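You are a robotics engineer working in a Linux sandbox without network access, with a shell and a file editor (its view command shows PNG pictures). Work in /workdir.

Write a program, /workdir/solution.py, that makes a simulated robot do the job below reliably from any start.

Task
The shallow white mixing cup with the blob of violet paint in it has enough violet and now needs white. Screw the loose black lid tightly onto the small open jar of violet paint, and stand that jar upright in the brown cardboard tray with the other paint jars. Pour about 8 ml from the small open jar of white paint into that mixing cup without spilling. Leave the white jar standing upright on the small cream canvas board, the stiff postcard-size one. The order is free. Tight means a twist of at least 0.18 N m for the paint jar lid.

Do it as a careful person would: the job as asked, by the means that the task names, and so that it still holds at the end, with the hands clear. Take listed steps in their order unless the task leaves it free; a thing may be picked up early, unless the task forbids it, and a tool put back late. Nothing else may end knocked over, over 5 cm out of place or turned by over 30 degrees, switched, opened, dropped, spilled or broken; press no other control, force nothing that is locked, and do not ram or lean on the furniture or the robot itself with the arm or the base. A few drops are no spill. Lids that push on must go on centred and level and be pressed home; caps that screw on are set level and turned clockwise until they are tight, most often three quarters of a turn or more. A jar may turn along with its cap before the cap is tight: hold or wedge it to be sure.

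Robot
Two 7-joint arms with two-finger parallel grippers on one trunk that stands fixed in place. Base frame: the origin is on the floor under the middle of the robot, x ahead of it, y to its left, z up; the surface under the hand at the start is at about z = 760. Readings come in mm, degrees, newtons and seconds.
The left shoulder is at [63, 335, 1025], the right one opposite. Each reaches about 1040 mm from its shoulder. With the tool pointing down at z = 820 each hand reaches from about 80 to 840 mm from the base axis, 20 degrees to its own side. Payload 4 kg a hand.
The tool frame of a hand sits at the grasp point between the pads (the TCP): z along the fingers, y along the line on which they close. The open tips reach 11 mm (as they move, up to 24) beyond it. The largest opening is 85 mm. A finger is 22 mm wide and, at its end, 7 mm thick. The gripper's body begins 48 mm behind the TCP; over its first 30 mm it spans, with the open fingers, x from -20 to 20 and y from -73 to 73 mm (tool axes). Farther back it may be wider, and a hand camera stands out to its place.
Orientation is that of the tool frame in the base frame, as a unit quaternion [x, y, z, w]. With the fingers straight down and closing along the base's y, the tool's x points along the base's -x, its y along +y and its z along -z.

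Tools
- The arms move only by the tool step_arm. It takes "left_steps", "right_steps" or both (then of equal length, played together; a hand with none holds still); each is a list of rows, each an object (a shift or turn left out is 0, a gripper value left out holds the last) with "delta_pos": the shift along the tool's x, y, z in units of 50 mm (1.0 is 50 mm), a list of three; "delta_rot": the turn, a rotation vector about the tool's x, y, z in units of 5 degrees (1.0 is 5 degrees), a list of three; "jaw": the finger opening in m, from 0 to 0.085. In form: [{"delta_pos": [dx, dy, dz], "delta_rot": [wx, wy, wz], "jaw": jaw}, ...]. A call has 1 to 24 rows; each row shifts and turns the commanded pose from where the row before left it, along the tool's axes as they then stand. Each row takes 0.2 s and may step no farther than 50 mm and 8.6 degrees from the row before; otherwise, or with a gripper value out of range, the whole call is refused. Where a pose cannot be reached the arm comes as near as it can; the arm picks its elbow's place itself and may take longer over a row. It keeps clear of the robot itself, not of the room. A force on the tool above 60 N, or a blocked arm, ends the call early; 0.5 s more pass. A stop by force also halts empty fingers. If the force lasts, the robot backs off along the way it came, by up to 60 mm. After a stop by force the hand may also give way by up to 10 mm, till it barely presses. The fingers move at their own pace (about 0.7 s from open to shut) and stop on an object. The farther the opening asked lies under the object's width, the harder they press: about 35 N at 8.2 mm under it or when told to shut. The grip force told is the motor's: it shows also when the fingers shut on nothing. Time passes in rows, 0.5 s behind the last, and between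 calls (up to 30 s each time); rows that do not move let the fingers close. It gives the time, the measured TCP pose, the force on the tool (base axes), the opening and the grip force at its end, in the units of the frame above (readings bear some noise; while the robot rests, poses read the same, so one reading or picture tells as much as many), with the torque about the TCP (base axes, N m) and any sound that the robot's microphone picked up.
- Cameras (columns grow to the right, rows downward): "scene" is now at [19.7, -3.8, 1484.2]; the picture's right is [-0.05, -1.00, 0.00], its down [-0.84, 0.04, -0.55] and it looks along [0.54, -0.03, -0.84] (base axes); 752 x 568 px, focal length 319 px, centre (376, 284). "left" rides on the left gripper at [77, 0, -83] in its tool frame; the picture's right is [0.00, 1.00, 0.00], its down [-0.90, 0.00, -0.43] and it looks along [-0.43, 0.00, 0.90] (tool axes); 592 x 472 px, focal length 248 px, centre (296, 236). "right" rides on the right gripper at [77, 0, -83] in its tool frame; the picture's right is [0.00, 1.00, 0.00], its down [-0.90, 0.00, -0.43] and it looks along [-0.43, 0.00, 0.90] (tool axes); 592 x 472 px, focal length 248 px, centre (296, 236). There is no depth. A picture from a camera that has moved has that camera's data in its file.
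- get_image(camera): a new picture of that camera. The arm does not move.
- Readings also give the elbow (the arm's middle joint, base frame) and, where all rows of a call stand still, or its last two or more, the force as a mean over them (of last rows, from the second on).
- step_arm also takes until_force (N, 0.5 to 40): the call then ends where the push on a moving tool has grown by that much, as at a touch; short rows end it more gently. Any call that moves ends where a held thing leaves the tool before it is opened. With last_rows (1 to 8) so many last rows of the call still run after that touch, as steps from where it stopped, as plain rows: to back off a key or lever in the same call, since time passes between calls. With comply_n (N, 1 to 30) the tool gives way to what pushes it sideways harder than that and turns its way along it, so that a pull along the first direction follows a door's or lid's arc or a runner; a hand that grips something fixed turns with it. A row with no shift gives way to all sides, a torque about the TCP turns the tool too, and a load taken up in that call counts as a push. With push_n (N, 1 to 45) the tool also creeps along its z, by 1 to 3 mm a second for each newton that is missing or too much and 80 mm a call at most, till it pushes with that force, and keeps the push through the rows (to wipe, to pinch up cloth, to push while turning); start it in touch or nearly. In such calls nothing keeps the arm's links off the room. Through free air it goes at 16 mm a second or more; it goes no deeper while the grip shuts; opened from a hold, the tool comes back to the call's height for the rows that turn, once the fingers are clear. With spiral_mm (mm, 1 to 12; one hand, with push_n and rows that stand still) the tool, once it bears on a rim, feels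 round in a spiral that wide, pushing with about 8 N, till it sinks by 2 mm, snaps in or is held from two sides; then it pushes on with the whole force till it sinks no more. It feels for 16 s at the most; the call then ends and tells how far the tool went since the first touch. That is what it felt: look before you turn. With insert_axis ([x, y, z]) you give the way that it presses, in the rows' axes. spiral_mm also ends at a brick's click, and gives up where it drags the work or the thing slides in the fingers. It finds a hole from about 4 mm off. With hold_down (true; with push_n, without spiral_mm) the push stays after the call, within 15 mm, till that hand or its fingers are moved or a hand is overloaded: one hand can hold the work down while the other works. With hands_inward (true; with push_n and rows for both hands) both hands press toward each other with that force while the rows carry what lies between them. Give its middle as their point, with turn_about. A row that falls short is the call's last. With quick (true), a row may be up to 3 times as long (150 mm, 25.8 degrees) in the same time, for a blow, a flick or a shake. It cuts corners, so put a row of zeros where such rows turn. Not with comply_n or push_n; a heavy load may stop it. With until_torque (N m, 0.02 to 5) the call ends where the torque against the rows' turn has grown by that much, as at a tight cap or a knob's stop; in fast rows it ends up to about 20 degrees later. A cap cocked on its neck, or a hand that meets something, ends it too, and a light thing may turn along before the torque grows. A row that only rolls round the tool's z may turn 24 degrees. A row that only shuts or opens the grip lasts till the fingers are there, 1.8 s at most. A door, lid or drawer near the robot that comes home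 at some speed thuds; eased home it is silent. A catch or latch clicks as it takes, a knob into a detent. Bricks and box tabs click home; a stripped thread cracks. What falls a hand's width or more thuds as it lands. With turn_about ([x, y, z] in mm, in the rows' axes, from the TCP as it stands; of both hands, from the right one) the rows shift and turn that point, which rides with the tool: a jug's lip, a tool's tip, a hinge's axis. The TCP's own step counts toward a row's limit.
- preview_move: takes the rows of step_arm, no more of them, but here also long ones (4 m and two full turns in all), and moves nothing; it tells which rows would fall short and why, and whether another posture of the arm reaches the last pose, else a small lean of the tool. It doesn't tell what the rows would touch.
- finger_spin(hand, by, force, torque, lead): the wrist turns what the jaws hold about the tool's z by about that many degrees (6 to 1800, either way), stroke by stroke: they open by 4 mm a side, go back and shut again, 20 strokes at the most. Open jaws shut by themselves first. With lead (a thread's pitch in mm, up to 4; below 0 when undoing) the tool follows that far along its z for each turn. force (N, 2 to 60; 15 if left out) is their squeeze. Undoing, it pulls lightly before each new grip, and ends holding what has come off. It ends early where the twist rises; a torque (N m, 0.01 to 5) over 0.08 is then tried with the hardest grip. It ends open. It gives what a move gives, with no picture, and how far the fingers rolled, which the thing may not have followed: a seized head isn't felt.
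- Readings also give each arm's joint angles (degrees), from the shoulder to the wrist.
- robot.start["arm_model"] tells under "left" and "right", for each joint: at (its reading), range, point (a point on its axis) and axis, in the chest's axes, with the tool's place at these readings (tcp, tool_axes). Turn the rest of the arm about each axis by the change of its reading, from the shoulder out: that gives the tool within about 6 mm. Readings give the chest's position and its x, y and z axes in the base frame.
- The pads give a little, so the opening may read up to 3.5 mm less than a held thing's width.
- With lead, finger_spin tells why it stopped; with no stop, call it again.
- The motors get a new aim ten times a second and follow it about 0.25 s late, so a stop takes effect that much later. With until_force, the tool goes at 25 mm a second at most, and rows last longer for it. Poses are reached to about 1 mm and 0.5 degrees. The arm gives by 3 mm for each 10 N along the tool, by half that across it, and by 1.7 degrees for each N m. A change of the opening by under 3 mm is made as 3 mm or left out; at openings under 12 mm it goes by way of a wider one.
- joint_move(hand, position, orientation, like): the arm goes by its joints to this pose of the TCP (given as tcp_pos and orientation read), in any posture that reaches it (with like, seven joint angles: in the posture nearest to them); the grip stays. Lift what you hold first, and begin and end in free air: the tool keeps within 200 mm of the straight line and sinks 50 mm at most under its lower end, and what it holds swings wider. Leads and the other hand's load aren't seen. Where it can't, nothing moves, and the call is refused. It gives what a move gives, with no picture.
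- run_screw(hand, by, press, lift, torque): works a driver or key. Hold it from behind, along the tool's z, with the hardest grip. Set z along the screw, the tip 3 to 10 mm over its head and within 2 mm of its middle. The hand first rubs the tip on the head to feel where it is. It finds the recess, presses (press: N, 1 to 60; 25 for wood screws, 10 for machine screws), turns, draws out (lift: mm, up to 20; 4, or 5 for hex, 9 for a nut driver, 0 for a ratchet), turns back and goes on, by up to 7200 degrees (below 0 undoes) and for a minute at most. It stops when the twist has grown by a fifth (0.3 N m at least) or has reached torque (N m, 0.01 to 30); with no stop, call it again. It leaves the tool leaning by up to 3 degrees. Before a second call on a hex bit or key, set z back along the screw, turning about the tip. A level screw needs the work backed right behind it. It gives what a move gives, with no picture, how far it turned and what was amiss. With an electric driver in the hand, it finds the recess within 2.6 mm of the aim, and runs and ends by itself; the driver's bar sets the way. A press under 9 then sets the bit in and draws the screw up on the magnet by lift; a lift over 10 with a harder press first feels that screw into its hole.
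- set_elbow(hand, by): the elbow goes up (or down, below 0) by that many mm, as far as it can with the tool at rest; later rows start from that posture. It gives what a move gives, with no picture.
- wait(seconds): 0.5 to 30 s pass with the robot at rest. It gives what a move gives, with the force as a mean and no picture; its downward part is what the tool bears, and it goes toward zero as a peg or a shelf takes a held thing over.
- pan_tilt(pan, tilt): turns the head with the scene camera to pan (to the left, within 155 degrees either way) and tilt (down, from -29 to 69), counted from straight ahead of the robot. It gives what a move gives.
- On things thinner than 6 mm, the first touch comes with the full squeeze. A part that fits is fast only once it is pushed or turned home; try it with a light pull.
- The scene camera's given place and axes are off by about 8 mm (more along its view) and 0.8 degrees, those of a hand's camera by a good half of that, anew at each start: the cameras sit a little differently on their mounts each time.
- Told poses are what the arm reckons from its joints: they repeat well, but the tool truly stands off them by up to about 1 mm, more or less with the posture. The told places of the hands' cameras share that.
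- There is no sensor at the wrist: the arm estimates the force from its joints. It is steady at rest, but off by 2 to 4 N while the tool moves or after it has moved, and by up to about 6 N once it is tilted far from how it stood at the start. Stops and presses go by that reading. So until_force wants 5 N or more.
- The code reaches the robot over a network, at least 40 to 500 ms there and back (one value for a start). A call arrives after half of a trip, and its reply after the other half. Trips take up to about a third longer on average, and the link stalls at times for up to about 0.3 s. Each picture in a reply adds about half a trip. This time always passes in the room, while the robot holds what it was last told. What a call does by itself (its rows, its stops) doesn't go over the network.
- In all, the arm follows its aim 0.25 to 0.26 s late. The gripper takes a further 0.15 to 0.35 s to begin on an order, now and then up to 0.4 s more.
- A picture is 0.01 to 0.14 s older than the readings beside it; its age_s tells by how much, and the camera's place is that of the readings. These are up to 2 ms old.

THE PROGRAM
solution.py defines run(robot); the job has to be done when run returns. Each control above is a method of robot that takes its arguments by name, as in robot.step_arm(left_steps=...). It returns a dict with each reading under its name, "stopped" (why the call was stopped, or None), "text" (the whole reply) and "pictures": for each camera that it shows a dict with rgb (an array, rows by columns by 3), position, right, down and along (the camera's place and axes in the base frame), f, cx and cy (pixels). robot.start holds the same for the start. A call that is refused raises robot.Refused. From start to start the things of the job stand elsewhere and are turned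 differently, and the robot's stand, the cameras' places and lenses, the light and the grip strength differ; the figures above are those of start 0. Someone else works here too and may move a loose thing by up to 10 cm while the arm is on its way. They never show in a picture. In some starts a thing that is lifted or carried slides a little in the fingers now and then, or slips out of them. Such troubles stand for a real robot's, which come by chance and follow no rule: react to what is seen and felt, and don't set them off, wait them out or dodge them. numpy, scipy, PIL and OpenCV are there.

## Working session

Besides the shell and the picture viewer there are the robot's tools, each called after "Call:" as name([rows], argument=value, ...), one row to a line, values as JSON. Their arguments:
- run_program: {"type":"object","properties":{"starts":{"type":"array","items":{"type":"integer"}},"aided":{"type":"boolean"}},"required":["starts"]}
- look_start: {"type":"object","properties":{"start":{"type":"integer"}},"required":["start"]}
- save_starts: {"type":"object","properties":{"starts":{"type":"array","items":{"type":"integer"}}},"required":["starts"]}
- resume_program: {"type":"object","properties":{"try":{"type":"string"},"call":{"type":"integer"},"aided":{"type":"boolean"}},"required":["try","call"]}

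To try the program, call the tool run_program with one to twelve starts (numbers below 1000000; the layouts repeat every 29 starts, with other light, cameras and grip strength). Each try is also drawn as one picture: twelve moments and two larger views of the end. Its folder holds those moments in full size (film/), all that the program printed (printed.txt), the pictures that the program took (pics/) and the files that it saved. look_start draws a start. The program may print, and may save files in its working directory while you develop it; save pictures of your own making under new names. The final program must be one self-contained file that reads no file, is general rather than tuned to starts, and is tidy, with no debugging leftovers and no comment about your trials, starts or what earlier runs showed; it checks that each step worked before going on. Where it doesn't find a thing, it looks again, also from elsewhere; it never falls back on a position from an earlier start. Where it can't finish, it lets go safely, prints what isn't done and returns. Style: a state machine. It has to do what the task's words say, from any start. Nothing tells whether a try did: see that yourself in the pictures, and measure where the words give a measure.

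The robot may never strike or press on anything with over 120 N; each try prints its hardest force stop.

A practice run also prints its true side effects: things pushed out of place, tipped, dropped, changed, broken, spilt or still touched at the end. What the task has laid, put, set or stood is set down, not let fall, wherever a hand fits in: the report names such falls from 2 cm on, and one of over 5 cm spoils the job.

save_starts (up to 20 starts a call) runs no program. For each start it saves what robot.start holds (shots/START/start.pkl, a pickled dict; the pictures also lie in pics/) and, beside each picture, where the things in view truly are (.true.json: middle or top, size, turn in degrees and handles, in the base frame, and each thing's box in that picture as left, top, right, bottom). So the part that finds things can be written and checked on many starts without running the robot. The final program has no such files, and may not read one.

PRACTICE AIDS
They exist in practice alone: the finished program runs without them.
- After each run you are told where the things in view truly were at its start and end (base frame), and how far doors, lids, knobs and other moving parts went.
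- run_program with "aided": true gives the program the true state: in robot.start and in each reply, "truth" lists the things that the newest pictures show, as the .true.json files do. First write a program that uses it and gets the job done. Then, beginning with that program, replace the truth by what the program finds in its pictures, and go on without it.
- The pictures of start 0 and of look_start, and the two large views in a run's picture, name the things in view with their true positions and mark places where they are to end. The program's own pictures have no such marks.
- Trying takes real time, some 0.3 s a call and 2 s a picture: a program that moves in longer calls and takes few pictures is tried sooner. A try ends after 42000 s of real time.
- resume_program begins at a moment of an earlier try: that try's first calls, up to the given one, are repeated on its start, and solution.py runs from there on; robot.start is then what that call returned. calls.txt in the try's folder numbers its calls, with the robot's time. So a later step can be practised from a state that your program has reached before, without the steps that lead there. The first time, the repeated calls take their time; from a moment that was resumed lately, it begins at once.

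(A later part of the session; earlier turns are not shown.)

```bash
cd /workdir && wc -l src/*.py dev/*.py && cat dev/build.sh && cat src/a_head.py src/b_vision.py
```

```text
   106 src/a_head.py
   361 src/b_vision.py
    78 src/c_arm.py
   227 src/d_plan.py
   145 src/e_body.py
   506 src/f_job.py
    22 dev/col.py
    30 dev/dome.py
    25 dev/e1.py
    40 dev/e2.py
    44 dev/e3.py
    54 dev/e4.py
    23 dev/fing.py
    66 dev/fing2.py
    66 dev/fing3.py
    72 dev/harness.py
    32 dev/kin.py
    63 dev/lib0.py
    13 dev/mont.py
    28 dev/off.py
    13 dev/pk.py
  1423 dev/prog.py
     5 dev/q.py
     9 dev/t_arm.py
    19 dev/t_find.py
    17 dev/tab.py
  3487 total
#!/bin/bash
# build.sh [python lines for the harness] ; build.sh final
cd /workdir
cat src/[a-z]_*.py > dev/prog.py
if [ "$1" = final ]; then cp dev/prog.py solution.py; else (cat dev/prog.py; echo; echo "$1"; cat dev/harness.py) > solution.py; fi
python3 -m py_compile solution.py && wc -l dev/prog.py
"""Cap the violet paint jar and put it in the tray; pour white paint into the mixing cup.

The right hand holds the violet jar on the table while the left hand screws the lid on.
The left hand then stands that jar in the tray, pours from the white jar while its camera
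measures the pool in the cup, and leaves the white jar on the canvas board.

Lengths are in mm and angles in degrees, but for postures (joint angles, in radians). A pose
is a pair (position, rotation matrix) in the base frame. A stance is (x, y, height over the
table, azimuth, lean): where the foot of the thing in hand is, and how the fingers point.
Most geometry takes whole arrays of these.
"""
from collections import Counter, namedtuple

import cv2
import numpy as np
from scipy import ndimage
from scipy.optimize import least_squares
from scipy.spatial.transform import Rotation

TABLE = 760.0
UP = np.array([0.0, 0.0, 1.0])
HANDS = ("left", "right")
OTHER = {"left": "right", "right": "left"}
WRIST = 309.5  # from the TCP back to the middle of the wrist
LIMB = 50.0  # radius of the arm

# Round things as stacks of circles (radius, height), boxes as (length, width, height).
JAR = np.array([(14.5, 0), (15.5, 2), (15.5, 8), (15.5, 14), (15.5, 20), (15.3, 25),
                (12.6, 30), (12.6, 34), (12.3, 38)])
LID = np.array([(14.5, 0), (14.5, 5), (14.3, 10)])
CAPPED = np.vstack([JAR[:6], LID + (0, 29.5)])
CUP = np.array([(29.0, 0), (32.0, 10), (36.0, 20), (42.5, 28), (42.5, 30)])
ROUND = {"violet": JAR, "white": JAR, "capped": CAPPED, "lid": LID, "cup": CUP}
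BOXES = {"tray": (215.0, 110.0, 18.0), "board": (150.0, 100.0, 4.0)}
NAMES = {"violet": "violet jar", "white": "white jar", "capped": "capped violet jar", "lid": "lid",
         "cup": "mixing cup", "tray": "tray", "board": "canvas board"}


class Setback(Exception):
    """A step did not work; the job looks at the table afresh and goes on from there."""


# ------------------------------------------------------------------------------ geometry

def heading(azimuth):
    """Level unit vectors at these azimuths."""
    a = np.radians(azimuth)
    return np.stack([np.cos(a), np.sin(a), np.zeros_like(a)], -1)


def azimuth_of(vector):
    return np.degrees(np.arctan2(vector[..., 1], vector[..., 0]))


def tool_axes(azimuth, lean):
    """Fingers leaning from straight down toward the azimuth, with the camera on that side."""
    ahead = heading(azimuth)
    lean = np.radians(np.asarray(lean, float))[..., None]
    z = np.sin(lean) * ahead - np.cos(lean) * UP
    x = np.cos(lean) * ahead + np.sin(lean) * UP
    return np.stack([x, np.cross(z, x), z], -1)


def turned(rotvec):
    return Rotation.from_rotvec(rotvec).as_matrix()


def turn_between(first, second):
    """Rotation vector (radians, base axes) that takes one orientation to another."""
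    return Rotation.from_matrix(second @ np.swapaxes(first, -1, -2)).as_rotvec()


def at_height(xy, height):
    """Points that lie so high over the table."""
    xy = np.asarray(xy, float)[..., :2]
    return np.concatenate([xy, np.zeros_like(xy[..., :1]) + TABLE + height], -1)


def length(vector):
    return np.linalg.norm(vector, axis=-1)


def tip_depth(opening):
    """How far the fingertips reach beyond the TCP at this opening."""
    return 24.0 - 57.0 + np.sqrt(57.0 ** 2 - (opening / 2 - 6.0) ** 2)


def disc(diameter):
    size = int(diameter) | 1
    return cv2.getStructuringElement(cv2.MORPH_ELLIPSE, (size, size))


def opened(mask, diameter):
    return cv2.morphologyEx(mask.astype(np.uint8), cv2.MORPH_OPEN, disc(diameter)) > 0


def grown(mask, diameter):
    return cv2.dilate(mask.astype(np.uint8), disc(diameter)) > 0


def grid(low, high, step):
    """Array [i, j] of the points (x_i, y_j) between two corners."""
    axes = [np.arange(a, b + step / 2, step) for a, b in zip(low, high)]
    return np.stack(np.meshgrid(*axes, indexing="ij"), -1)


# -------------------------------------------------------------------------------- vision

# Straight outline edges of the open gripper's one half, in the tool frame.
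GRIPPER_EDGES = np.array([
    [(12.2, -71.8, -53.1), (11.7, -73.9, -41.3)], [(7.2, -64.3, -32.9), (7.6, -59.1, -31.3)],
    [(6.8, -55.9, -24.3), (6.9, -55.6, -6.7)], [(10.7, -46.6, 7.3), (10.3, -42.7, 7.7)],
    [(4.6, -42.5, 10.5), (-6.5, -42.5, 10.5)], [(-10.9, -42.5, 2.9), (-10.9, -42.5, -25.2)],
    [(10.6, -15.4, -48.9), (10.6, -9.2, -48.9)], [(10.5, -8.7, -48.7), (10.6, -3.7, -49.9)]])
TABLE_AREA = ((150.0, -560.0), (1070.0, 560.0))


def pixels(image, uv):
    """Bilinear samples of an image at the points uv; zero outside it."""
    flat = np.clip(np.nan_to_num(uv.reshape(-1, 2), nan=-9), -9, 9999).astype(np.float32)
    count = len(flat)
    sheet = np.resize(flat, (count // 1024 + 1, 1024, 2))
    values = cv2.remap(image, sheet, None, cv2.INTER_LINEAR)
    return values.reshape(-1, *image.shape[2:])[:count].reshape(uv.shape[:-1] + image.shape[2:])


def peaks(strength, offsets):
    """Offset and height of each row's highest peak; the height is 0 if it lies at an end."""
    rows = np.arange(len(strength))
    best = strength.argmax(1)
    k = np.clip(best, 1, len(offsets) - 2)
    before, top, after = strength[rows, k - 1], strength[rows, k], strength[rows, k + 1]
    shift = np.clip(0.5 * (before - after) / np.minimum(before - 2 * top + after, -1e-6), -1, 1)
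    return offsets[k] + shift * (offsets[1] - offsets[0]), top * (best == k)


def told_camera(picture):
    """The camera's pose as the robot tells it; the axes are right, down and along."""
    axes = np.column_stack([picture["right"], picture["down"], picture["along"]])
    return np.array(picture["position"], float), Rotation.from_matrix(axes).as_matrix()


def calibrate_mount(pictures, mount):
    """A hand camera's true pose in the tool frame, from where the open gripper shows."""
    edges = np.concatenate([GRIPPER_EDGES, (GRIPPER_EDGES * (1, -1, 1))[:, ::-1]])
    share = np.linspace(0.08, 0.92, 6)[:, None]
    points = (edges[:, None, 0] * (1 - share) + edges[:, None, 1] * share).reshape(-1, 3)
    greys = [cv2.GaussianBlur(p["rgb"].max(2).astype(np.float32), (0, 0), 0.8) for p in pictures]
    focal, centre = pictures[0]["f"], np.array([pictures[0]["cx"], pictures[0]["cy"]]) - 0.5

    def pose(error):
        return mount[0] + error[:3], turned(np.radians(error[3:])) @ mount[1]

    def project(where, error):
        place, axes = pose(error)
        local = (where - place) @ axes
        return centre + focal * local[..., :2] / local[..., 2:]

    error = np.zeros(6)
    along = project(edges[:, 1], error) - project(edges[:, 0], error)
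    outward = np.repeat(along[:, ::-1] * (1, -1) / length(along)[:, None], len(share), 0)
    shifts = np.mgrid[-12:13, -12:13, -14:15:2].reshape(3, -1).T
    uv = project(points - shifts[:, None], error)
    contrast = 0
    for grey in greys:
        inner, outer = pixels(grey, uv - 2 * outward), pixels(grey, uv + 2 * outward)
        contrast += np.clip((outer - inner) / (outer + inner + 20), -0.1, 0.35).mean(1)
    error[:3] = shifts[contrast.argmax()]
    for reach in (4, 3, 2):
        start = project(points, error)
        offsets = np.arange(-reach, reach + 0.1, 0.5)
        line = start[:, None] + outward[:, None] * offsets[:, None]
        step = 0.5 * outward[:, None]
        found = [peaks(pixels(g, line + step) - pixels(g, line - step), offsets) for g in greys]

        def misfit(e):
            moved = ((project(points, e) - start) * outward).sum(1)
            each = [(offset - moved) * (height > 10) for offset, height in found]
            return np.concatenate(each + [e[3:] * np.sqrt(len(greys))])

        error = least_squares(misfit, error, loss="cauchy", f_scale=0.4).x
    return pose(error)


class View:
    """A picture with its camera's pose, its colour classes, and the robot masked out."""

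    def __init__(self, picture, camera, hidden=()):
        self.place, self.axes = camera
        self.focal = picture["f"]
        self.centre = np.array([picture["cx"], picture["cy"]]) - 0.5
        self.rgb = cv2.GaussianBlur(picture["rgb"].astype(np.float32) / 255, (0, 0), 0.6)
        seen = np.ones(self.rgb.shape[:2], np.uint8)
        for solid in hidden:
            ahead = solid[(solid - self.place) @ self.axes[:, 2] > 5]
            if len(ahead) > 2:
                hull = cv2.convexHull(self.project(ahead).round().astype(np.int32))
                cv2.fillConvexPoly(seen, hull, 0)
        seen = seen > 0
        hue, saturation, value = cv2.split(cv2.cvtColor(self.rgb, cv2.COLOR_RGB2HSV))
        table = (abs(hue - 197) < 16) & (saturation > 0.62) & (value > 0.1)
        self.level = np.median(value[table & seen]) if (table & seen).sum() > 500 else 0.65
        value = value / self.level
        classes = {
            "seen": seen,
            "table": table,
            "bare": table & (saturation > 0.8),
            "pale": (saturation < 0.3) & (value > 0.56),
            "violet": (abs(hue - 258) < 27) & (saturation > 0.35),
            "dark": (saturation < 0.42) & (value < 0.52),
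            "brown": (abs(hue - 40) < 20) & (saturation > 0.27) & (value > 0.12),
        }
        self.mask = {name: (mask & seen).astype(np.float32) for name, mask in classes.items()}
        # Tint, which a shadow leaves as it is, and a little brightness.
        total = self.rgb.sum(2, keepdims=True) + 0.1 * self.level
        self.tone = np.dstack([self.rgb / total, 0.16 * np.log(total)])

    def project(self, points):
        local = (points - self.place) @ self.axes
        return self.centre + self.focal * local[..., :2] / np.maximum(local[..., 2:], 1e-3)

    def sample(self, image, xy, height=0.0):
        """What an image of this view shows at points so high over the table."""
        return pixels(image, self.project(at_height(xy, height)))

    def share(self, colour, xy, height=0.0):
        return self.sample(self.mask[colour], xy, height)

    def spread(self, height):
        """By how much a level shape at this height looks larger on the table behind it."""
        above = self.place[2] - TABLE
        return above / np.maximum(above - height, 1.0)

    def behind(self, xy, height):
        """The point of the table that a raised point hides."""
        return self.place[:2] + (xy - self.place[:2]) * np.asarray(self.spread(height))[..., None]

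    def grain(self, xy):
        """About how many mm of the table a pixel covers there."""
        ray = at_height(xy, 0) - self.place
        return length(ray) / self.focal * np.sqrt(length(ray) / abs(ray[..., 2]))


def round_outline(view, xy, circles, count=36):
    """Outline of an upright round thing as thrown on the table: points and outward normals."""
    centres = view.behind(np.asarray(xy)[..., None, :], circles[:, 1])
    radii = circles[:, 0] * view.spread(circles[:, 1])
    middle = (centres[..., :1, :] + centres[..., -1:, :]) / 2
    rays = heading(np.arange(count) * 360 / count)[:, :2]
    along = np.einsum("...ci,ri->...rc", centres - middle, rays)
    half_chord = (radii ** 2 - ((centres - middle) ** 2).sum(-1))[..., None, :] + along ** 2
    reach = np.where(half_chord > 0, along + np.sqrt(np.maximum(half_chord, 0)), 0)
    points = middle + reach.max(-1)[..., None] * rays
    normals = points - np.take_along_axis(centres, reach.argmax(-1)[..., None], -2)
    return points, normals / length(normals)[..., None]


def box_outline(view, place, size, count=14):
    """The same for a box at place = (x, y, yaw)."""
    points, normals = [], []
    for side in range(4):
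        normal, along = heading(place[2] + 90.0 * np.array([side, side + 1]))[:, :2]
        middle = place[:2] + normal * size[side % 2] / 2
        line = middle + np.outer(np.linspace(-0.44, 0.44, count) * size[1 - side % 2], along)
        faces_camera = (view.place[:2] - middle) @ normal > 0
        points.append(view.behind(line, 0.0 if faces_camera else size[2]))
        normals.append(np.tile(normal, (count, 1)))
    return np.concatenate(points), np.concatenate(normals)


def outline(view, kind, place):
    if kind in BOXES:
        return box_outline(view, place, BOXES[kind])
    return round_outline(view, place, ROUND[kind])


def fit_outline(view, shape, guess, reaches=(7.0, 3.5, 2.0), image=None, least=0.05):
    """Move the outline shape(parameters) onto the picture's edges.

    Gives the parameters, the share of the visible outline that lies on an edge, and the
    share of the outline that is visible.
    """
    image = view.tone if image is None else image
    best = np.array(guess, float)
    for reach in reaches:
        start, normals = shape(best)
        grain = view.grain(start.mean(0))
        offsets = np.linspace(-1, 1, 21) * (reach + grain)
        line = start[:, None] + normals[:, None] * offsets[:, None]
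        step = 1.2 * grain * normals[:, None]
        change = length(view.sample(image, line + step) - view.sample(image, line - step))
        offset, height = peaks(change * (1 - 0.4 * np.linspace(-1, 1, 21) ** 2), offsets)
        visible = np.minimum(view.share("seen", line + step), view.share("seen", line - step))
        visible = visible.min(1) > 0.99
        weight = visible * (height > least) * np.minimum(height / (3 * least), 1)
        before = best

        def misfit(p):
            moved = ((shape(p)[0] - start) * normals).sum(1)
            return np.r_[(offset - moved) * weight, 0.05 * (p - before)]

        fit = least_squares(misfit, best, loss="soft_l1", f_scale=0.5 * grain, diff_step=1e-5)
        best = fit.x
    close = abs(fit.fun[:len(weight)]) < (1.0 + grain) * weight
    return best, close.sum() / max(visible.sum(), 1), visible.mean()


def round_likeness(view, kind, xy):
    """How much this view shows that round thing at the points xy (0 to 1), and its weight."""
    circles = ROUND[kind]
    top = circles[-1, 1]
    points, normals = round_outline(view, xy, circles, 24)
    gap = 2.0 + 1.2 * view.grain(xy)[:, None, None]
    inner, outer = points - gap * normals, points + gap * normals
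    visible = view.share("seen", inner) * view.share("seen", outer) > 0.99

    def around(values):
        return (values * visible).sum(1) / np.maximum(visible.sum(1), 1)

    def patch(colour, radius, height):
        spots = np.concatenate([heading(np.arange(0, 360, 45) + 22 * k)[:, :2] * radius * k / 2
                                for k in (1, 2)])
        where = xy[:, None] + spots
        return (view.share(colour, where, height).sum(1)
                / np.maximum(view.share("seen", where, height).sum(1), 4))

    contrast = length(view.sample(view.tone, inner) - view.sample(view.tone, outer))
    edge = around(np.clip(contrast / 0.12, 0, 1))
    if kind == "cup":
        rim = around(view.share("pale", inner) * (1 - view.share("pale", outer)))
        score = (rim + edge) / 2 * np.minimum(patch("violet", 20, 2) / 0.12, 1)
    elif kind == "violet":
        score = patch("violet", 9, top) * (1 - around(view.share("violet", outer))) * (1 + edge) / 2
    elif kind == "white":
        plain = around(np.maximum(view.share("table", outer), view.share("pale", outer)))
        body = 1 - around(view.share("table", inner))
        score = patch("pale", 9, top) * patch("pale", 8, top / 2) ** 0.5 * edge * plain * body
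    else:
        score = patch("dark", 11, top) * (1 - around(view.share("dark", outer))) * edge
        if kind == "lid":
            score = score * around(view.share("dark", inner)) ** 0.5
    weight = np.clip(visible.mean(1) * 2.5 - 1, 0, 1) * view.share("seen", xy, top)
    return score, weight / view.grain(xy)


def find_round(views, kind, area, step, allowed):
    """The likeliest place of a round thing in the area, and its likeness."""
    cells = grid(*area, step).reshape(-1, 2)
    cells = cells[allowed(cells)]
    colour = {"violet": "violet", "white": "pale", "cup": "pale"}.get(kind, "dark")
    radius, top = ROUND[kind][-1]
    probes = heading(np.arange(0, 360, 60))[:, :2] * (radius - 6)
    promising = np.zeros(len(cells), bool)
    for view in views:
        promising |= view.share(colour, cells[:, None] + probes, top).sum(1) > 3.5
    cells = cells[promising]
    if not len(cells):
        return None, 0.0
    scores, weights = np.stack([round_likeness(view, kind, cells) for view in views], 1)
    likeness = (scores * weights).sum(0) / (weights.sum(0) + 0.03)
    return cells[likeness.argmax()], likeness.max()


def find_box(views, kind, area, step, allowed):
    """The likeliest (x, y, yaw) of the tray or the board in the area, and its likeness."""
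    long, wide, high = BOXES[kind]
    reach = step * np.ceil((np.hypot(long, wide) / 2 + 15) / step)
    cells = grid(np.subtract(area[0], reach), np.add(area[1], reach), step)
    layers = 0
    for view in views:
        if kind == "tray":
            own, fill = view.mask["brown"], view.mask["seen"] - view.mask["table"]
        else:
            rough = cv2.morphologyEx(view.rgb.min(2), cv2.MORPH_GRADIENT, disc(3)) / view.level
            own, fill = view.mask["pale"], view.mask["pale"] * (rough < 0.14)
        image = np.dstack([own, fill, view.mask["table"], view.mask["seen"]])
        layers = layers + view.sample(image, cells, high / 2) / view.grain(cells)[..., None] ** 3
    layers = (layers / (layers[..., 3:] + 1e-3)).astype(np.float32)
    wanted = allowed(cells) & np.all((cells >= area[0]) & (cells <= area[1]), -1)
    offsets = grid((-reach, -reach), (reach, reach), step)

    def means(region):
        """Shares of its own colour, of its filling and of table in that region round each cell."""
        sums = cv2.filter2D(layers, -1, (region / region.sum()).astype(np.float32))
        return np.moveaxis(sums[..., :3] / np.maximum(sums[..., 3:], 0.3), -1, 0)

    best = (None, 0.0)
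    for yaw in np.arange(0.0, 180.0, 6.0):
        u, v = np.moveaxis(offsets @ heading([yaw, yaw + 90])[:, :2].T, -1, 0)
        beyond = np.maximum(abs(u) - long / 2, abs(v) - wide / 2)
        inner, outer = abs(beyond + 9) < 6, abs(beyond - 8) < 5
        rim, about, fill = means(inner), means(outer), means(beyond < -12)[1]
        if kind == "tray":
            score = (rim[0] - about[0]) * fill
        else:
            # A sheet of paper fits three of the board's sides, but never both long ones.
            ends = [means(outer & (sign * v > wide / 2))[0] for sign in (1, -1)]
            score = (rim[0] - about[0]) * (1 - np.maximum(*ends) ** 3) * fill ** 3
        score = score * np.minimum(about[2] / 0.4, 1) * wanted
        if score.max() > best[1]:
            best = (np.r_[cells.reshape(-1, 2)[score.argmax()], yaw], score.max())
    return best


def beyond_edge(kind, place, xy):
    """How far points lie outside a thing's footprint (below zero: inside)."""
    offset = xy[..., :2] - place[:2]
    if kind in ROUND:
        return length(offset) - ROUND[kind][:, 0].max()
    local = abs(offset @ heading([place[2], place[2] + 90])[:, :2].T)
    local = local - np.array(BOXES[kind][:2]) / 2
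    return length(np.maximum(local, 0)) + np.minimum(local.max(-1), 0)


def find(views, kind, known, near=None, within=0.0):
    """Where a thing is, on the whole table or near a point; None if the views don't show it."""
    area = TABLE_AREA if near is None else (near[:2] - within, near[:2] + within)

    def allowed(cells):
        free = np.ones(cells.shape[:-1], bool)
        for other, place in known.items():
            if other != kind and other != "board" and (kind, other) != ("capped", "tray"):
                free &= beyond_edge(other, place, cells) > 8
        return free

    search = find_box if kind in BOXES else find_round
    place, likeness = search(views, kind, area, 4.0 if near is None else 3.0, allowed)
    if likeness < 0.4:
        return None
    view = max(views, key=lambda v: v.share("seen", outline(v, kind, place)[0]).mean() ** 3
               / v.grain(place[:2]))
    return fit_outline(view, lambda p: outline(view, kind, p), place)[0]


def lids_in_tray(views, tray):
    """Points, in the tray's own axes, where the middle of a dark lid may be."""
    local = grid((-96, -44), (96, 44), 4.0).reshape(-1, 2)
    spots = tray[:2] + local @ heading([tray[2], tray[2] + 90])[:, :2]
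    patch = spots[:, None] + heading(np.arange(0, 360, 45))[:, :2] * 10
    dark = seen = 0
    for view in views:
        weight = 1 / view.grain(spots) ** 2
        dark = dark + weight * view.share("dark", patch, 41.0).mean(1)
        seen = seen + weight * view.share("seen", patch, 41.0).mean(1)
    return local[dark > 0.8 * seen]


def arc(view, xy, radius, height, azimuths):
    """Part of a level circle as thrown on the table: points and outward normals."""
    normals = heading(azimuths)[:, :2]
    return view.behind(xy + radius * normals, height), normals


def lid_in_hand(view, foot, axes):
    """Where the held lid's middle is, from the arc of its lower edge that faces the camera."""
    azimuths = azimuth_of(axes[:, 0]) + np.linspace(-62, 62, 25)
    return fit_outline(view, lambda p: arc(view, p, LID[0, 0], foot[2] - TABLE, azimuths),
                       foot[:2], (6.0, 2.0, 1.0))[0]


def mouth_of_jar(view, guess):
    """Where the middle of the violet jar's mouth is, from the paint inside its rim."""
    green_lack = (view.rgb[..., 2] - view.rgb[..., 1]) / (view.rgb[..., 2] + 0.05 * view.level)
    return fit_outline(view, lambda p: arc(view, p, 10.5, JAR[-1, 1], np.arange(0.0, 360.0, 10.0)),
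                       guess, (2.5, 1.0), green_lack[..., None] * (1, 0, 0.0))[0]
```

```bash
cd /workdir && cat src/f_job.py
```

```text
# ------------------------------------------------------------------------------- the job

HOLD_GRIP = make_grip(66.0, 14.0, 19.0, 50.0)
SHIFT_GRIPS = [make_grip(45.0, 19.0, 13.5, 50.0), make_grip(60.0, 18.0, 13.5, 50.0)]
LID_GRIP = make_grip(0.0, 0.0, tip_depth(29.0) + 4.0, 45.0)
STOW_GRIPS = [make_grip(45.0, 26.0, 15.0, 44.0), make_grip(52.0, 30.0, 15.0, 44.0),
              make_grip(58.0, 39.0, 16.5, 44.0)]
POUR_GRIPS = [make_grip(62.0, 18.0, 13.5, 50.0), make_grip(52.0, 18.0, 13.5, 50.0)]
FLOORS = {"tray": 2.0, "board": 4.0}

SURVEY = np.array([(377, 200, 287, 180, 0), (540, 230, 270, 90, 0), (730, 150, 250, 0, 22)], float)
SURVEY_SHIFTS = np.array([(0, 0, 0, 0, 0), (40, -40, -30, -20, 0), (-20, 70, 20, 15, 0)], float)
PARKING = np.array([380.0, 500.0])
MIRROR = {"left": np.ones(5), "right": np.array([1, -1, 1, -1, 1.0])}

CAPPING_REACH = 675.0  # how far from its shoulder the left hand works fingers-down
OVER_MOUTH = 96.0  # height of the lid from which the jar's mouth shows beside it
STROKE = 64.0  # the turn of one stroke on the lid; more would meet the hand that holds the jar
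STROKE_TIPS = 35.0  # height of the fingertips in these strokes
TIGHT = 0.28  # N m, with a margin for the readings' noise

WANTED_ML = 8.0
LIP = np.array([12.0, 0.0, 38.0])  # ahead of the jar's foot and above it

MOST_SETBACKS = 7


def pouring(cup, azimuth, tilt, grip):
    """Stances that keep the tilted jar's lip over the middle of the cup."""
    ahead, angle = heading(azimuth), np.radians(tilt)
    forward = 5.0 - LIP[0] * np.cos(angle) - LIP[2] * np.sin(angle)
    height = 48.0 + LIP[0] * np.sin(angle) + LIP[2] * np.maximum(-np.cos(angle), 0) - 5 * np.maximum(np.cos(angle), 0)
    return stances(cup[:2] + ahead[..., :2] * np.asarray(forward)[..., None], height, azimuth, grip.lean - tilt)


class Job:
    """The state machine: each state is a method that gives the next state."""

    def __init__(self, robot):
        self.body = Body(robot)
        self.known = {}
        self.clutter = np.zeros(CELLS.shape[:2])
        self.paper = np.zeros(CELLS.shape[:2], bool)
        self.tray_lids = np.zeros((0, 2))
        self.done = set()
        self.part = "violet"
        self.setbacks = Counter()
        self.surveys = 0
        self.plan = None
        self.holder_azimuth = 0.0
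        self.lid_turn = 0.0
        self.must_shift = False

    def run(self):
        state = self.survey
        while state:
            try:
                state = state()
            except Setback as setback:
                print(f"Setback: {setback}.")
                self.setbacks[self.part] += 1
                state = self.recover if sum(self.setbacks.values()) < 3 * MOST_SETBACKS else None
        self.report()

    def report(self):
        steps = {"tight": "screwing the lid tight", "stowed": "standing the violet jar in the tray",
                 "poured": "pouring the white paint", "placed": "standing the white jar on the board"}
        missing = [text for step, text in steps.items() if step not in self.done]
        print("Not done: " + ", ".join(missing) + "." if missing else "The job is done.")

    # What the program knows of the table.

    def heights(self, without=()):
        heights = self.clutter.copy()

        def stamp(region, height):
            heights[region] = np.maximum(heights[region], height)

        for kind, place in self.known.items():
            if kind in without:
                continue
            beyond = beyond_edge(kind, place, CELLS)
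            if kind == "tray":
                stamp(abs(beyond + 2) < 4, BOXES[kind][2])
                for lid in place[:2] + self.tray_lids @ heading([place[2], place[2] + 90])[:, :2]:
                    stamp(length(CELLS - lid) < 14, 42.0)
            else:
                stamp(beyond < 1, BOXES[kind][2] if kind in BOXES else ROUND[kind][-1, 1])
        return heights

    def planner(self, hand, without=()):
        body, other = self.body, OTHER[hand]
        heights = self.heights(without)
        place, axes = body.pose(other)
        if body.holds[other]:
            for ball in hand_balls(body.width(other)):
                centre = place + axes @ ball[:3]
                under = length(CELLS - centre[:2]) < ball[3]
                heights[under] = np.maximum(heights[under], 20 * np.ceil((centre[2] + ball[3] - TABLE) / 20))
        limbs = np.vstack([body.arms[other].balls(body.posture(other)), place - 50 * axes[:, 2]])
        return Planner(body.arms[hand], body.posture(hand), Room(heights), limbs)

    def choose(self, hand, kind, grips, stops_for):
        """The best plan to take a thing up and go on through the stops for that grip."""
        planner = self.planner(hand, without=[kind])
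        plans = []
        for grip in grips:
            plan = planner.plan([around(self.known[kind], 0.0, grip.lean)] + stops_for(grip), grip, kind)
            plans += [plan] if plan else []
            if plan and plan.cost < 3:
                break
        if not plans:
            raise Setback(f"there is no clear way to handle the {NAMES[kind]}")
        return min(plans, key=lambda plan: plan.cost)

    def onward(self, hand, stops):
        """The best plan for a hand to go on with what it holds."""
        body, kind = self.body, self.body.holds[hand]
        plan = self.planner(hand, [kind]).plan(stops, body.grip[hand], kind, body.stance(hand))
        if not plan:
            raise Setback(f"there is no clear way on with the {NAMES[kind]}")
        return plan

    def sight(self, hand, kind, within):
        """Look at a thing once more; how far its outline has moved since the last look."""
        before = self.known[kind]
        place = find([self.body.view(hand)], kind, self.known, before, within)
        if place is None:
            raise Setback(f"the {NAMES[kind]} is not where it was")
        self.known[kind] = place
        if kind in ROUND:
            return length(place - before)
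        place[2] -= 180 * np.round((place[2] - before[2]) / 180)
        return length(place[:2] - before[:2]) + 1.5 * abs(place[2] - before[2])

    # Moves that several states share.

    def park(self, hand):
        body = self.body
        body.withdraw(hand)
        spot = PARKING * MIRROR[hand][:2]
        if length(body.pose(hand)[0][:2] - spot) > 20:
            plan = self.planner(hand).plan([around(spot, 270.0, 0.0)], BARE)
            if not plan:
                raise Setback(f"the {hand} arm cannot make way")
            body.enter(hand, plan)

    def take(self, hand, kind, plan):
        """Grip a thing as planned; False if it has been moved and needs a new plan."""
        body, aim = self.body, plan.ways[0][0].copy()
        over = ROUND[kind][-1, 1] + 8
        body.enter(hand, plan)
        body.set_opening(hand, plan.grip.opening)
        for within in (135.0, 40.0):
            if self.sight(hand, kind, within) > 12:
                body.withdraw(hand)
                return False
            aim[:2] = self.known[kind]
            body.settle(hand, raised(aim, over), 1.0)
        if body.move(hand, aim, pace=5.0, until_force=9.0):
            raise Setback(f"the fingers met something beside the {NAMES[kind]}")
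        body.settle(hand, aim)
        body.set_opening(hand, 0.0)
        if not 27 < body.width(hand) < 34:
            raise Setback(f"the fingers did not get hold of the {NAMES[kind]}")
        body.holds[hand] = kind
        return True

    def carry(self, hand, stance, height):
        """Take what the hand holds up to that height, and across to above the stance."""
        here = self.body.stance(hand)
        self.body.move(hand, raised(here, height - here[2]), pace=12.0)
        self.body.move(hand, raised(stance, height - stance[2]), pace=24.0, turn=6.0)

    def put(self, hand, stance):
        """Lower what the hand holds until it stands, and let go of it."""
        body, kind = self.body, self.body.holds[hand]
        body.settle(hand, raised(stance, body.stance(hand)[2] - stance[2]), 1.5)
        touched = (body.stance(hand)[2] > stance[2] + 14
                   and body.move(hand, raised(stance, 12), pace=4.0, until_force=8.0)
                   or body.move(hand, raised(stance, -8), pace=1.5, until_force=6.0))
        if not touched or body.stance(hand)[2] > stance[2] + 13:
            raise Setback(f"the {NAMES[kind]} did not come to stand where it should")
        self.known[kind] = body.stance(hand)[:2]
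        body.let_go(hand, body.grip[hand].opening)
        body.withdraw(hand)

    def deliver(self, hand, target, stop_for):
        """Carry what the hand holds to a target, follow that if it is moved; the way there."""
        way, height = self.plan.ways[-1], self.plan.heights[-1]
        for _ in range(4):
            before = self.known[target]
            self.carry(hand, way[0], max(height, 55.0))
            if self.sight(hand, target, 135.0) < 12:
                return way + np.r_[self.known[target][:2] - before[:2], 0, 0, 0]
            self.plan = self.onward(hand, [stop_for(self.body.grip[hand])])
            way, height = self.plan.ways[-1], self.plan.heights[-1]
        raise Setback(f"the {NAMES[target]} does not stay in its place")

    # States: looking, deciding, and starting afresh.

    def survey(self):
        body, photos = self.body, {}
        for hand in HANDS:
            body.withdraw(hand)
            body.set_opening(hand, BARE.opening)
        for hand in HANDS:
            poses = (SURVEY + SURVEY_SHIFTS[self.surveys % len(SURVEY_SHIFTS)]) * MIRROR[hand]
            self.park(OTHER[hand])
            plan = self.planner(hand).plan([Stop(poses[None], np.zeros(1))], BARE)
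            if not plan:
                raise Setback(f"the {hand} arm cannot look over the table")
            body.enter(hand, plan)
            photos[hand] = []
            for pose in poses:
                body.move(hand, pose, pace=45.0, turn=8.0)
                photos[hand].append(body.photograph(hand))
            if not self.surveys:
                pictures = [photo[0] for photo in photos[hand]] + [body.robot.start["pictures"][hand]]
                body.mount[hand] = calibrate_mount(pictures, body.told_mount[hand])
        self.surveys += 1
        views = [body.view(hand, photo) for hand in HANDS for photo in photos[hand]]
        self.take_stock(views)
        return self.decide

    def take_stock(self, views):
        known = {}
        for kind in ("tray", "cup", "board", "violet", "white", "capped", "lid"):
            if kind in ("violet", "lid") and ("tight" in self.done or "capped" in known):
                continue
            if kind == "capped" and ("violet" in known or "stowed" in self.done):
                continue
            place = find(views, kind, known)
            if place is not None:
                known[kind] = place
        self.known = known
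        self.clutter, self.paper = clutter_heights(views, known)
        if "tray" in known:
            self.tray_lids = lids_in_tray(views, known["tray"])

    def decide(self):
        """Go on with the first part of the job that is not done and not given up."""
        if "stowed" not in self.done and self.setbacks["violet"] < MOST_SETBACKS:
            self.part = "violet"
            if "tight" in self.done:
                state, needs = self.take_capped, ["capped", "tray"]
            else:
                state, needs = self.hold_jar, ["capped"] if "capped" in self.known else ["violet", "lid"]
        elif "placed" not in self.done and self.setbacks["white"] < MOST_SETBACKS:
            self.part = "white"
            state, needs = self.take_white, ["white", "board"] + ["cup"] * ("poured" not in self.done)
        else:
            return self.finish
        for kind in needs:
                raise Setback(f"the {NAMES[kind]} is not to be seen")
        return state

    def recover(self):
        """Put down what is held, clear the hands, and look again."""
        body = self.body
        for hand in HANDS:
            kind = body.holds[hand]
            if kind and body.stance(hand)[2] > 5:
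                plan = self.onward(hand, [self.spare_stop(body.stance(hand), body.grip[hand])])
                self.carry(hand, plan.ways[0][0], plan.heights[0])
                self.put(hand, plan.ways[0][0])
            body.let_go(hand, max(body.width(hand), 44.0))
            body.withdraw(hand)
        return self.survey

    def spare_stop(self, near, grip):
        """A stop on bare table, as close as may be to a stance."""
        spots = grid((330, -250), (650, 250), 40.0).reshape(-1, 2)
        room = Room(self.heights(self.body.holds.values())).distance(at_height(spots, 0))
        costs = penalty(room - 16, 45) + length(spots - near[:2]) / 150
        best = np.argsort(costs)[:3]
        return around(spots[best], 0.0, grip.lean, costs[best])

    def finish(self):
        for hand in HANDS:
            self.body.withdraw(hand)

    # States: the violet jar.

    def hold_costs(self, spots, room):
        """What speaks against holding the jar at each of these spots while it is capped."""
        pose = pose_of(stances(spots[:, None], 0.0, AZIMUTHS[11:21], HOLD_GRIP.lean), HOLD_GRIP)
        shoulders = {hand: self.body.arms[hand].points[1] for hand in HANDS}
        reach = length(pose[0] - WRIST * pose[1][..., 2] - shoulders["right"])
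        costs = (penalty(room.clearance(pose, hand_balls(HOLD_GRIP.opening)), 18)
                 + penalty(np.minimum(reach - 290, 720 - reach), 40)).min(1)
        return np.where(length(spots - shoulders["left"][:2]) < CAPPING_REACH, costs, np.inf)

    def hold_jar(self):
        kind = "capped" if "capped" in self.known else "violet"
        self.park("left")
        planner = self.planner("right", without=[kind])
        stop = around(self.known[kind], 0.0, HOLD_GRIP.lean)
        sideways = np.where(abs(AZIMUTHS - 55) < 75, 0.0, np.inf)
        plan = planner.plan([stop._replace(costs=sideways)], HOLD_GRIP)
        if self.must_shift or not plan or self.hold_costs(self.known[kind][None], planner.room)[0] > 1:
            return self.shift_jar
        if not self.take("right", kind, plan):
            return self.hold_jar
        self.holder_azimuth = plan.ways[0][0, 3]
        return self.take_lid if kind == "violet" else self.reach_for_lid

    def shift_jar(self):
        """Stand the jar where both hands have room to work on it."""
        kind = "capped" if "capped" in self.known else "violet"
        room = Room(self.heights(without=[kind]))
        spots = grid((380, -160), (640, 200), 20.0).reshape(-1, 2)
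        on_paper = ndimage.map_coordinates(grown(self.paper, 9), ((spots - CELLS[0, 0]) / CELL).T, order=0)
        from_left = length(spots - self.body.arms["left"].points[1, :2])
        away = length(spots - self.known[kind])
        costs = (self.hold_costs(spots, room) + penalty(room.distance(at_height(spots, 0)) - 16, 45)
                 + penalty(CAPPING_REACH - from_left, 30) + penalty(away, 40) + away / 200 + on_paper)
        best = np.argsort(costs)[:3]
        plan = self.choose("right", kind, SHIFT_GRIPS,
                           lambda grip: [around(spots[best], 0.0, grip.lean, costs[best])])
        if self.take("right", kind, plan):
            self.carry("right", plan.ways[1][0], plan.heights[1])
            self.put("right", plan.ways[1][0])
            self.must_shift = False
        return self.hold_jar

    def stroke_stop(self, height):
        azimuths = self.holder_azimuth + np.array([0.5, -0.5]) * STROKE
        return Stop(stances(self.body.stance("right"), height, azimuths, 0.0)[None], np.zeros(1))

    def take_lid(self):
        self.must_shift = True
        plan = self.choose("left", "lid", [LID_GRIP], lambda grip: [self.stroke_stop(OVER_MOUTH)])
        self.must_shift = False
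        if not self.take("left", "lid", plan):
            return self.take_lid
        grip = self.body.grip["left"]
        self.body.grip["left"] = grip._replace(foot=grip.foot + self.body.stance("left")[2] * UP)
        self.carry("left", plan.ways[1][0], plan.heights[1])
        return self.seat_lid

    def seat_lid(self):
        """Lower the lid over the jar's neck; feel about for it if the lid lands on the rim."""
        body, rim = self.body, JAR[-1, 1]
        aim = self.stroke_stop(OVER_MOUTH).ways[0, 0]
        body.settle("left", aim)
        photo = body.photograph("left")
        view, (place, axes) = body.view("left", (photo[0], photo[1], [])), photo[1]
        grip = body.grip["left"]
        foot = place + axes @ grip.foot
        foot[:2] = lid_in_hand(view, foot, axes)
        body.grip["left"] = grip._replace(foot=(foot - place) @ axes)
        aim[:3] = *mouth_of_jar(view, aim[:2]), rim + 3
        spots = grid((-3, -3), (3, 3), 0.25).reshape(-1, 2)
        chance = np.exp(-length(spots) ** 2 / 4)
        for _ in range(16):
            nearby = length(spots[:, None] - spots) < 0.7
            trial = aim + np.r_[spots[(nearby @ chance).argmax()], 0, 0, 0]
            body.settle("left", trial, 0.35)
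            body.move("left", raised(trial, -12), pace=1.5, until_force=5.0)
            here = body.stance("left")
            if here[2] < rim - 2:
                self.lid_turn = 0.0
                return self.screw_lid
            chance[length(spots + aim[:2] - here[:2]) < 0.7] *= 0.1
            body.move("left", raised(here, 3))
        raise Setback("the lid does not go over the jar's neck")

    def reach_for_lid(self):
        """Bring the left hand to a lid that is on the jar but not known to be tight."""
        body = self.body
        plan = self.planner("left").plan([self.stroke_stop(OVER_MOUTH)], LID_GRIP)
        if not plan:
            self.must_shift = True
            raise Setback("the left hand cannot get at the lid")
        body.enter("left", plan)
        body.set_opening("left", LID_GRIP.opening)
        aim = self.stroke_stop(STROKE_TIPS - 4).ways[0, 0]
        body.settle("left", raised(aim, 20))
        if body.move("left", aim, pace=3.0, until_force=8.0):
            raise Setback("the fingers met something beside the lid")
        body.set_opening("left", 0.0)
        return self.screw_lid

    def twist(self):
        """The torque about the vertical between the two hands."""
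        return (self.body.reading("left", "ft_torque")[2] - self.body.reading("right", "ft_torque")[2]) / 2

    def screw_lid(self):
        """Turn the lid stroke by stroke until two strokes running end against a firm twist."""
        body = self.body
        body.holds["left"] = None
        del self.known["lid"]
        grip = body.grip["left"]
        centre = body.stance("left")
        body.grip["left"] = grip._replace(foot=np.r_[grip.foot[:2], tip_depth(29.0)])
        start = stances(centre, STROKE_TIPS, self.holder_azimuth + STROKE / 2, 0.0)
        firm = 0
        for stroke in range(18):
            if not 27 < body.width("left") < 32:
                raise Setback("the fingers have lost the lid")
            press = {"push_n": 5.0} if stroke == 0 else {}
            rows = body.rows("left", body.stance("left") - (0, 0, 0, STROKE, 0), 20.0, 4.1)
            body.play("left", rows, until_torque=0.6, **press)
            self.lid_turn += start[3] - body.stance("left")[3]
            body.call("wait", seconds=0.5)
            loaded = self.twist()
            body.set_opening("left", 38.0)
            firm = firm + 1 if loaded - self.twist() > TIGHT else 0
            if firm == 2:
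                break
            body.settle("left", start)
            body.set_opening("left", 0.0)
        else:
            raise Setback("the lid does not get tight")
        self.done.add("tight")
        self.known.pop("violet", None)
        self.known["capped"] = body.stance("right")[:2]
        body.withdraw("left")
        body.let_go("right", HOLD_GRIP.opening)
        body.withdraw("right")
        return self.decide

    def tray_stop(self, grip):
        tray = self.known["tray"]
        spots = grid(tray[:2] - 110, tray[:2] + 110, 5.0).reshape(-1, 2)
        spots = spots[beyond_edge("tray", tray, spots) < -18]
        room = Room(self.heights(without=["capped"])).distance(at_height(spots, 5))
        costs = penalty(room - 15.5, 25)
        chosen = []
        for k in np.argsort(costs, kind="stable"):
            if len(chosen) < 3 and all(length(spots[k] - spots[c]) > 14 for c in chosen):
                chosen.append(k)
        return around(spots[chosen], FLOORS["tray"], grip.lean, costs[chosen])

    def take_capped(self):
        self.park("right")
        self.plan = self.choose("left", "capped", STOW_GRIPS, lambda grip: [self.tray_stop(grip)])
        return self.stow_capped if self.take("left", "capped", self.plan) else self.take_capped

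    def stow_capped(self):
        self.put("left", self.deliver("left", "tray", self.tray_stop)[0])
        self.sight("left", "capped", 15.0)
        self.done.add("stowed")
        return self.decide

    # States: the white jar.

    def cup_stop(self, grip):
        tilts = np.array([0.0, 0.0, 30.0, 60.0, 90.0, 112.0, 90.0, 60.0, 30.0, 0.0])
        ways = pouring(self.known["cup"], AZIMUTHS[:, None], tilts, grip)
        ways[:, 0, :3] += 12 * UP - 65 * heading(AZIMUTHS)
        return Stop(ways, np.zeros(len(ways)))

    def board_stop(self, grip):
        return around(self.known["board"][:2], FLOORS["board"] + 4, grip.lean)

    def take_white(self):
        self.park("right")
        stops = [self.board_stop] if "poured" in self.done else [self.cup_stop, self.board_stop]
        self.plan = self.choose("left", "white", POUR_GRIPS, lambda grip: [stop(grip) for stop in stops])
        if not self.take("left", "white", self.plan):
            return self.take_white
        return self.place_white if "poured" in self.done else self.pour

    def pour(self):
        body, grip = self.body, self.body.grip["left"]
        self.plan = self.plan._replace(ways=self.plan.ways[:2], heights=self.plan.heights[:2])
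        azimuth = self.deliver("left", "cup", self.cup_stop)[0, 3]

        def tilt_to(*tilts, turn):
            body.move("left", pouring(self.known["cup"], azimuth, np.array(tilts, float), grip), 15.0, turn)

        tilt_to(0, 20, 40, 60, turn=6.0)
        body.photograph("left")
        for tilt in TILTS:
            tilt_to(tilt, turn=3.0)
            body.call("wait", seconds=0.5)
            body.photograph("left")
        tilt_to(TILTS[-1] - 12, turn=3.0)
        body.call("wait", seconds=1.0)
        body.photograph("left")
        tilt_to(60, turn=3.0)
        body.call("wait", seconds=1.0)
        body.photograph("left")
        tilt_to(40, 20, 0, turn=6.0)
        self.done.add("poured")
        body.move("left", self.cup_stop(grip).ways[list(AZIMUTHS).index(azimuth), 0], pace=15.0)
        body.photograph("left")
        self.plan = self.onward("left", [self.board_stop(grip)])
        return self.place_white

    def place_white(self):
        way = self.deliver("left", "board", self.board_stop)
        self.put("left", raised(way[0], -4))
        self.body.photograph("left")
        self.done.add("placed")
        return self.decide


TILTS = [70, 75, 80, 85, 90, 94, 97]


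def run(robot):
    Job(robot).run()
```

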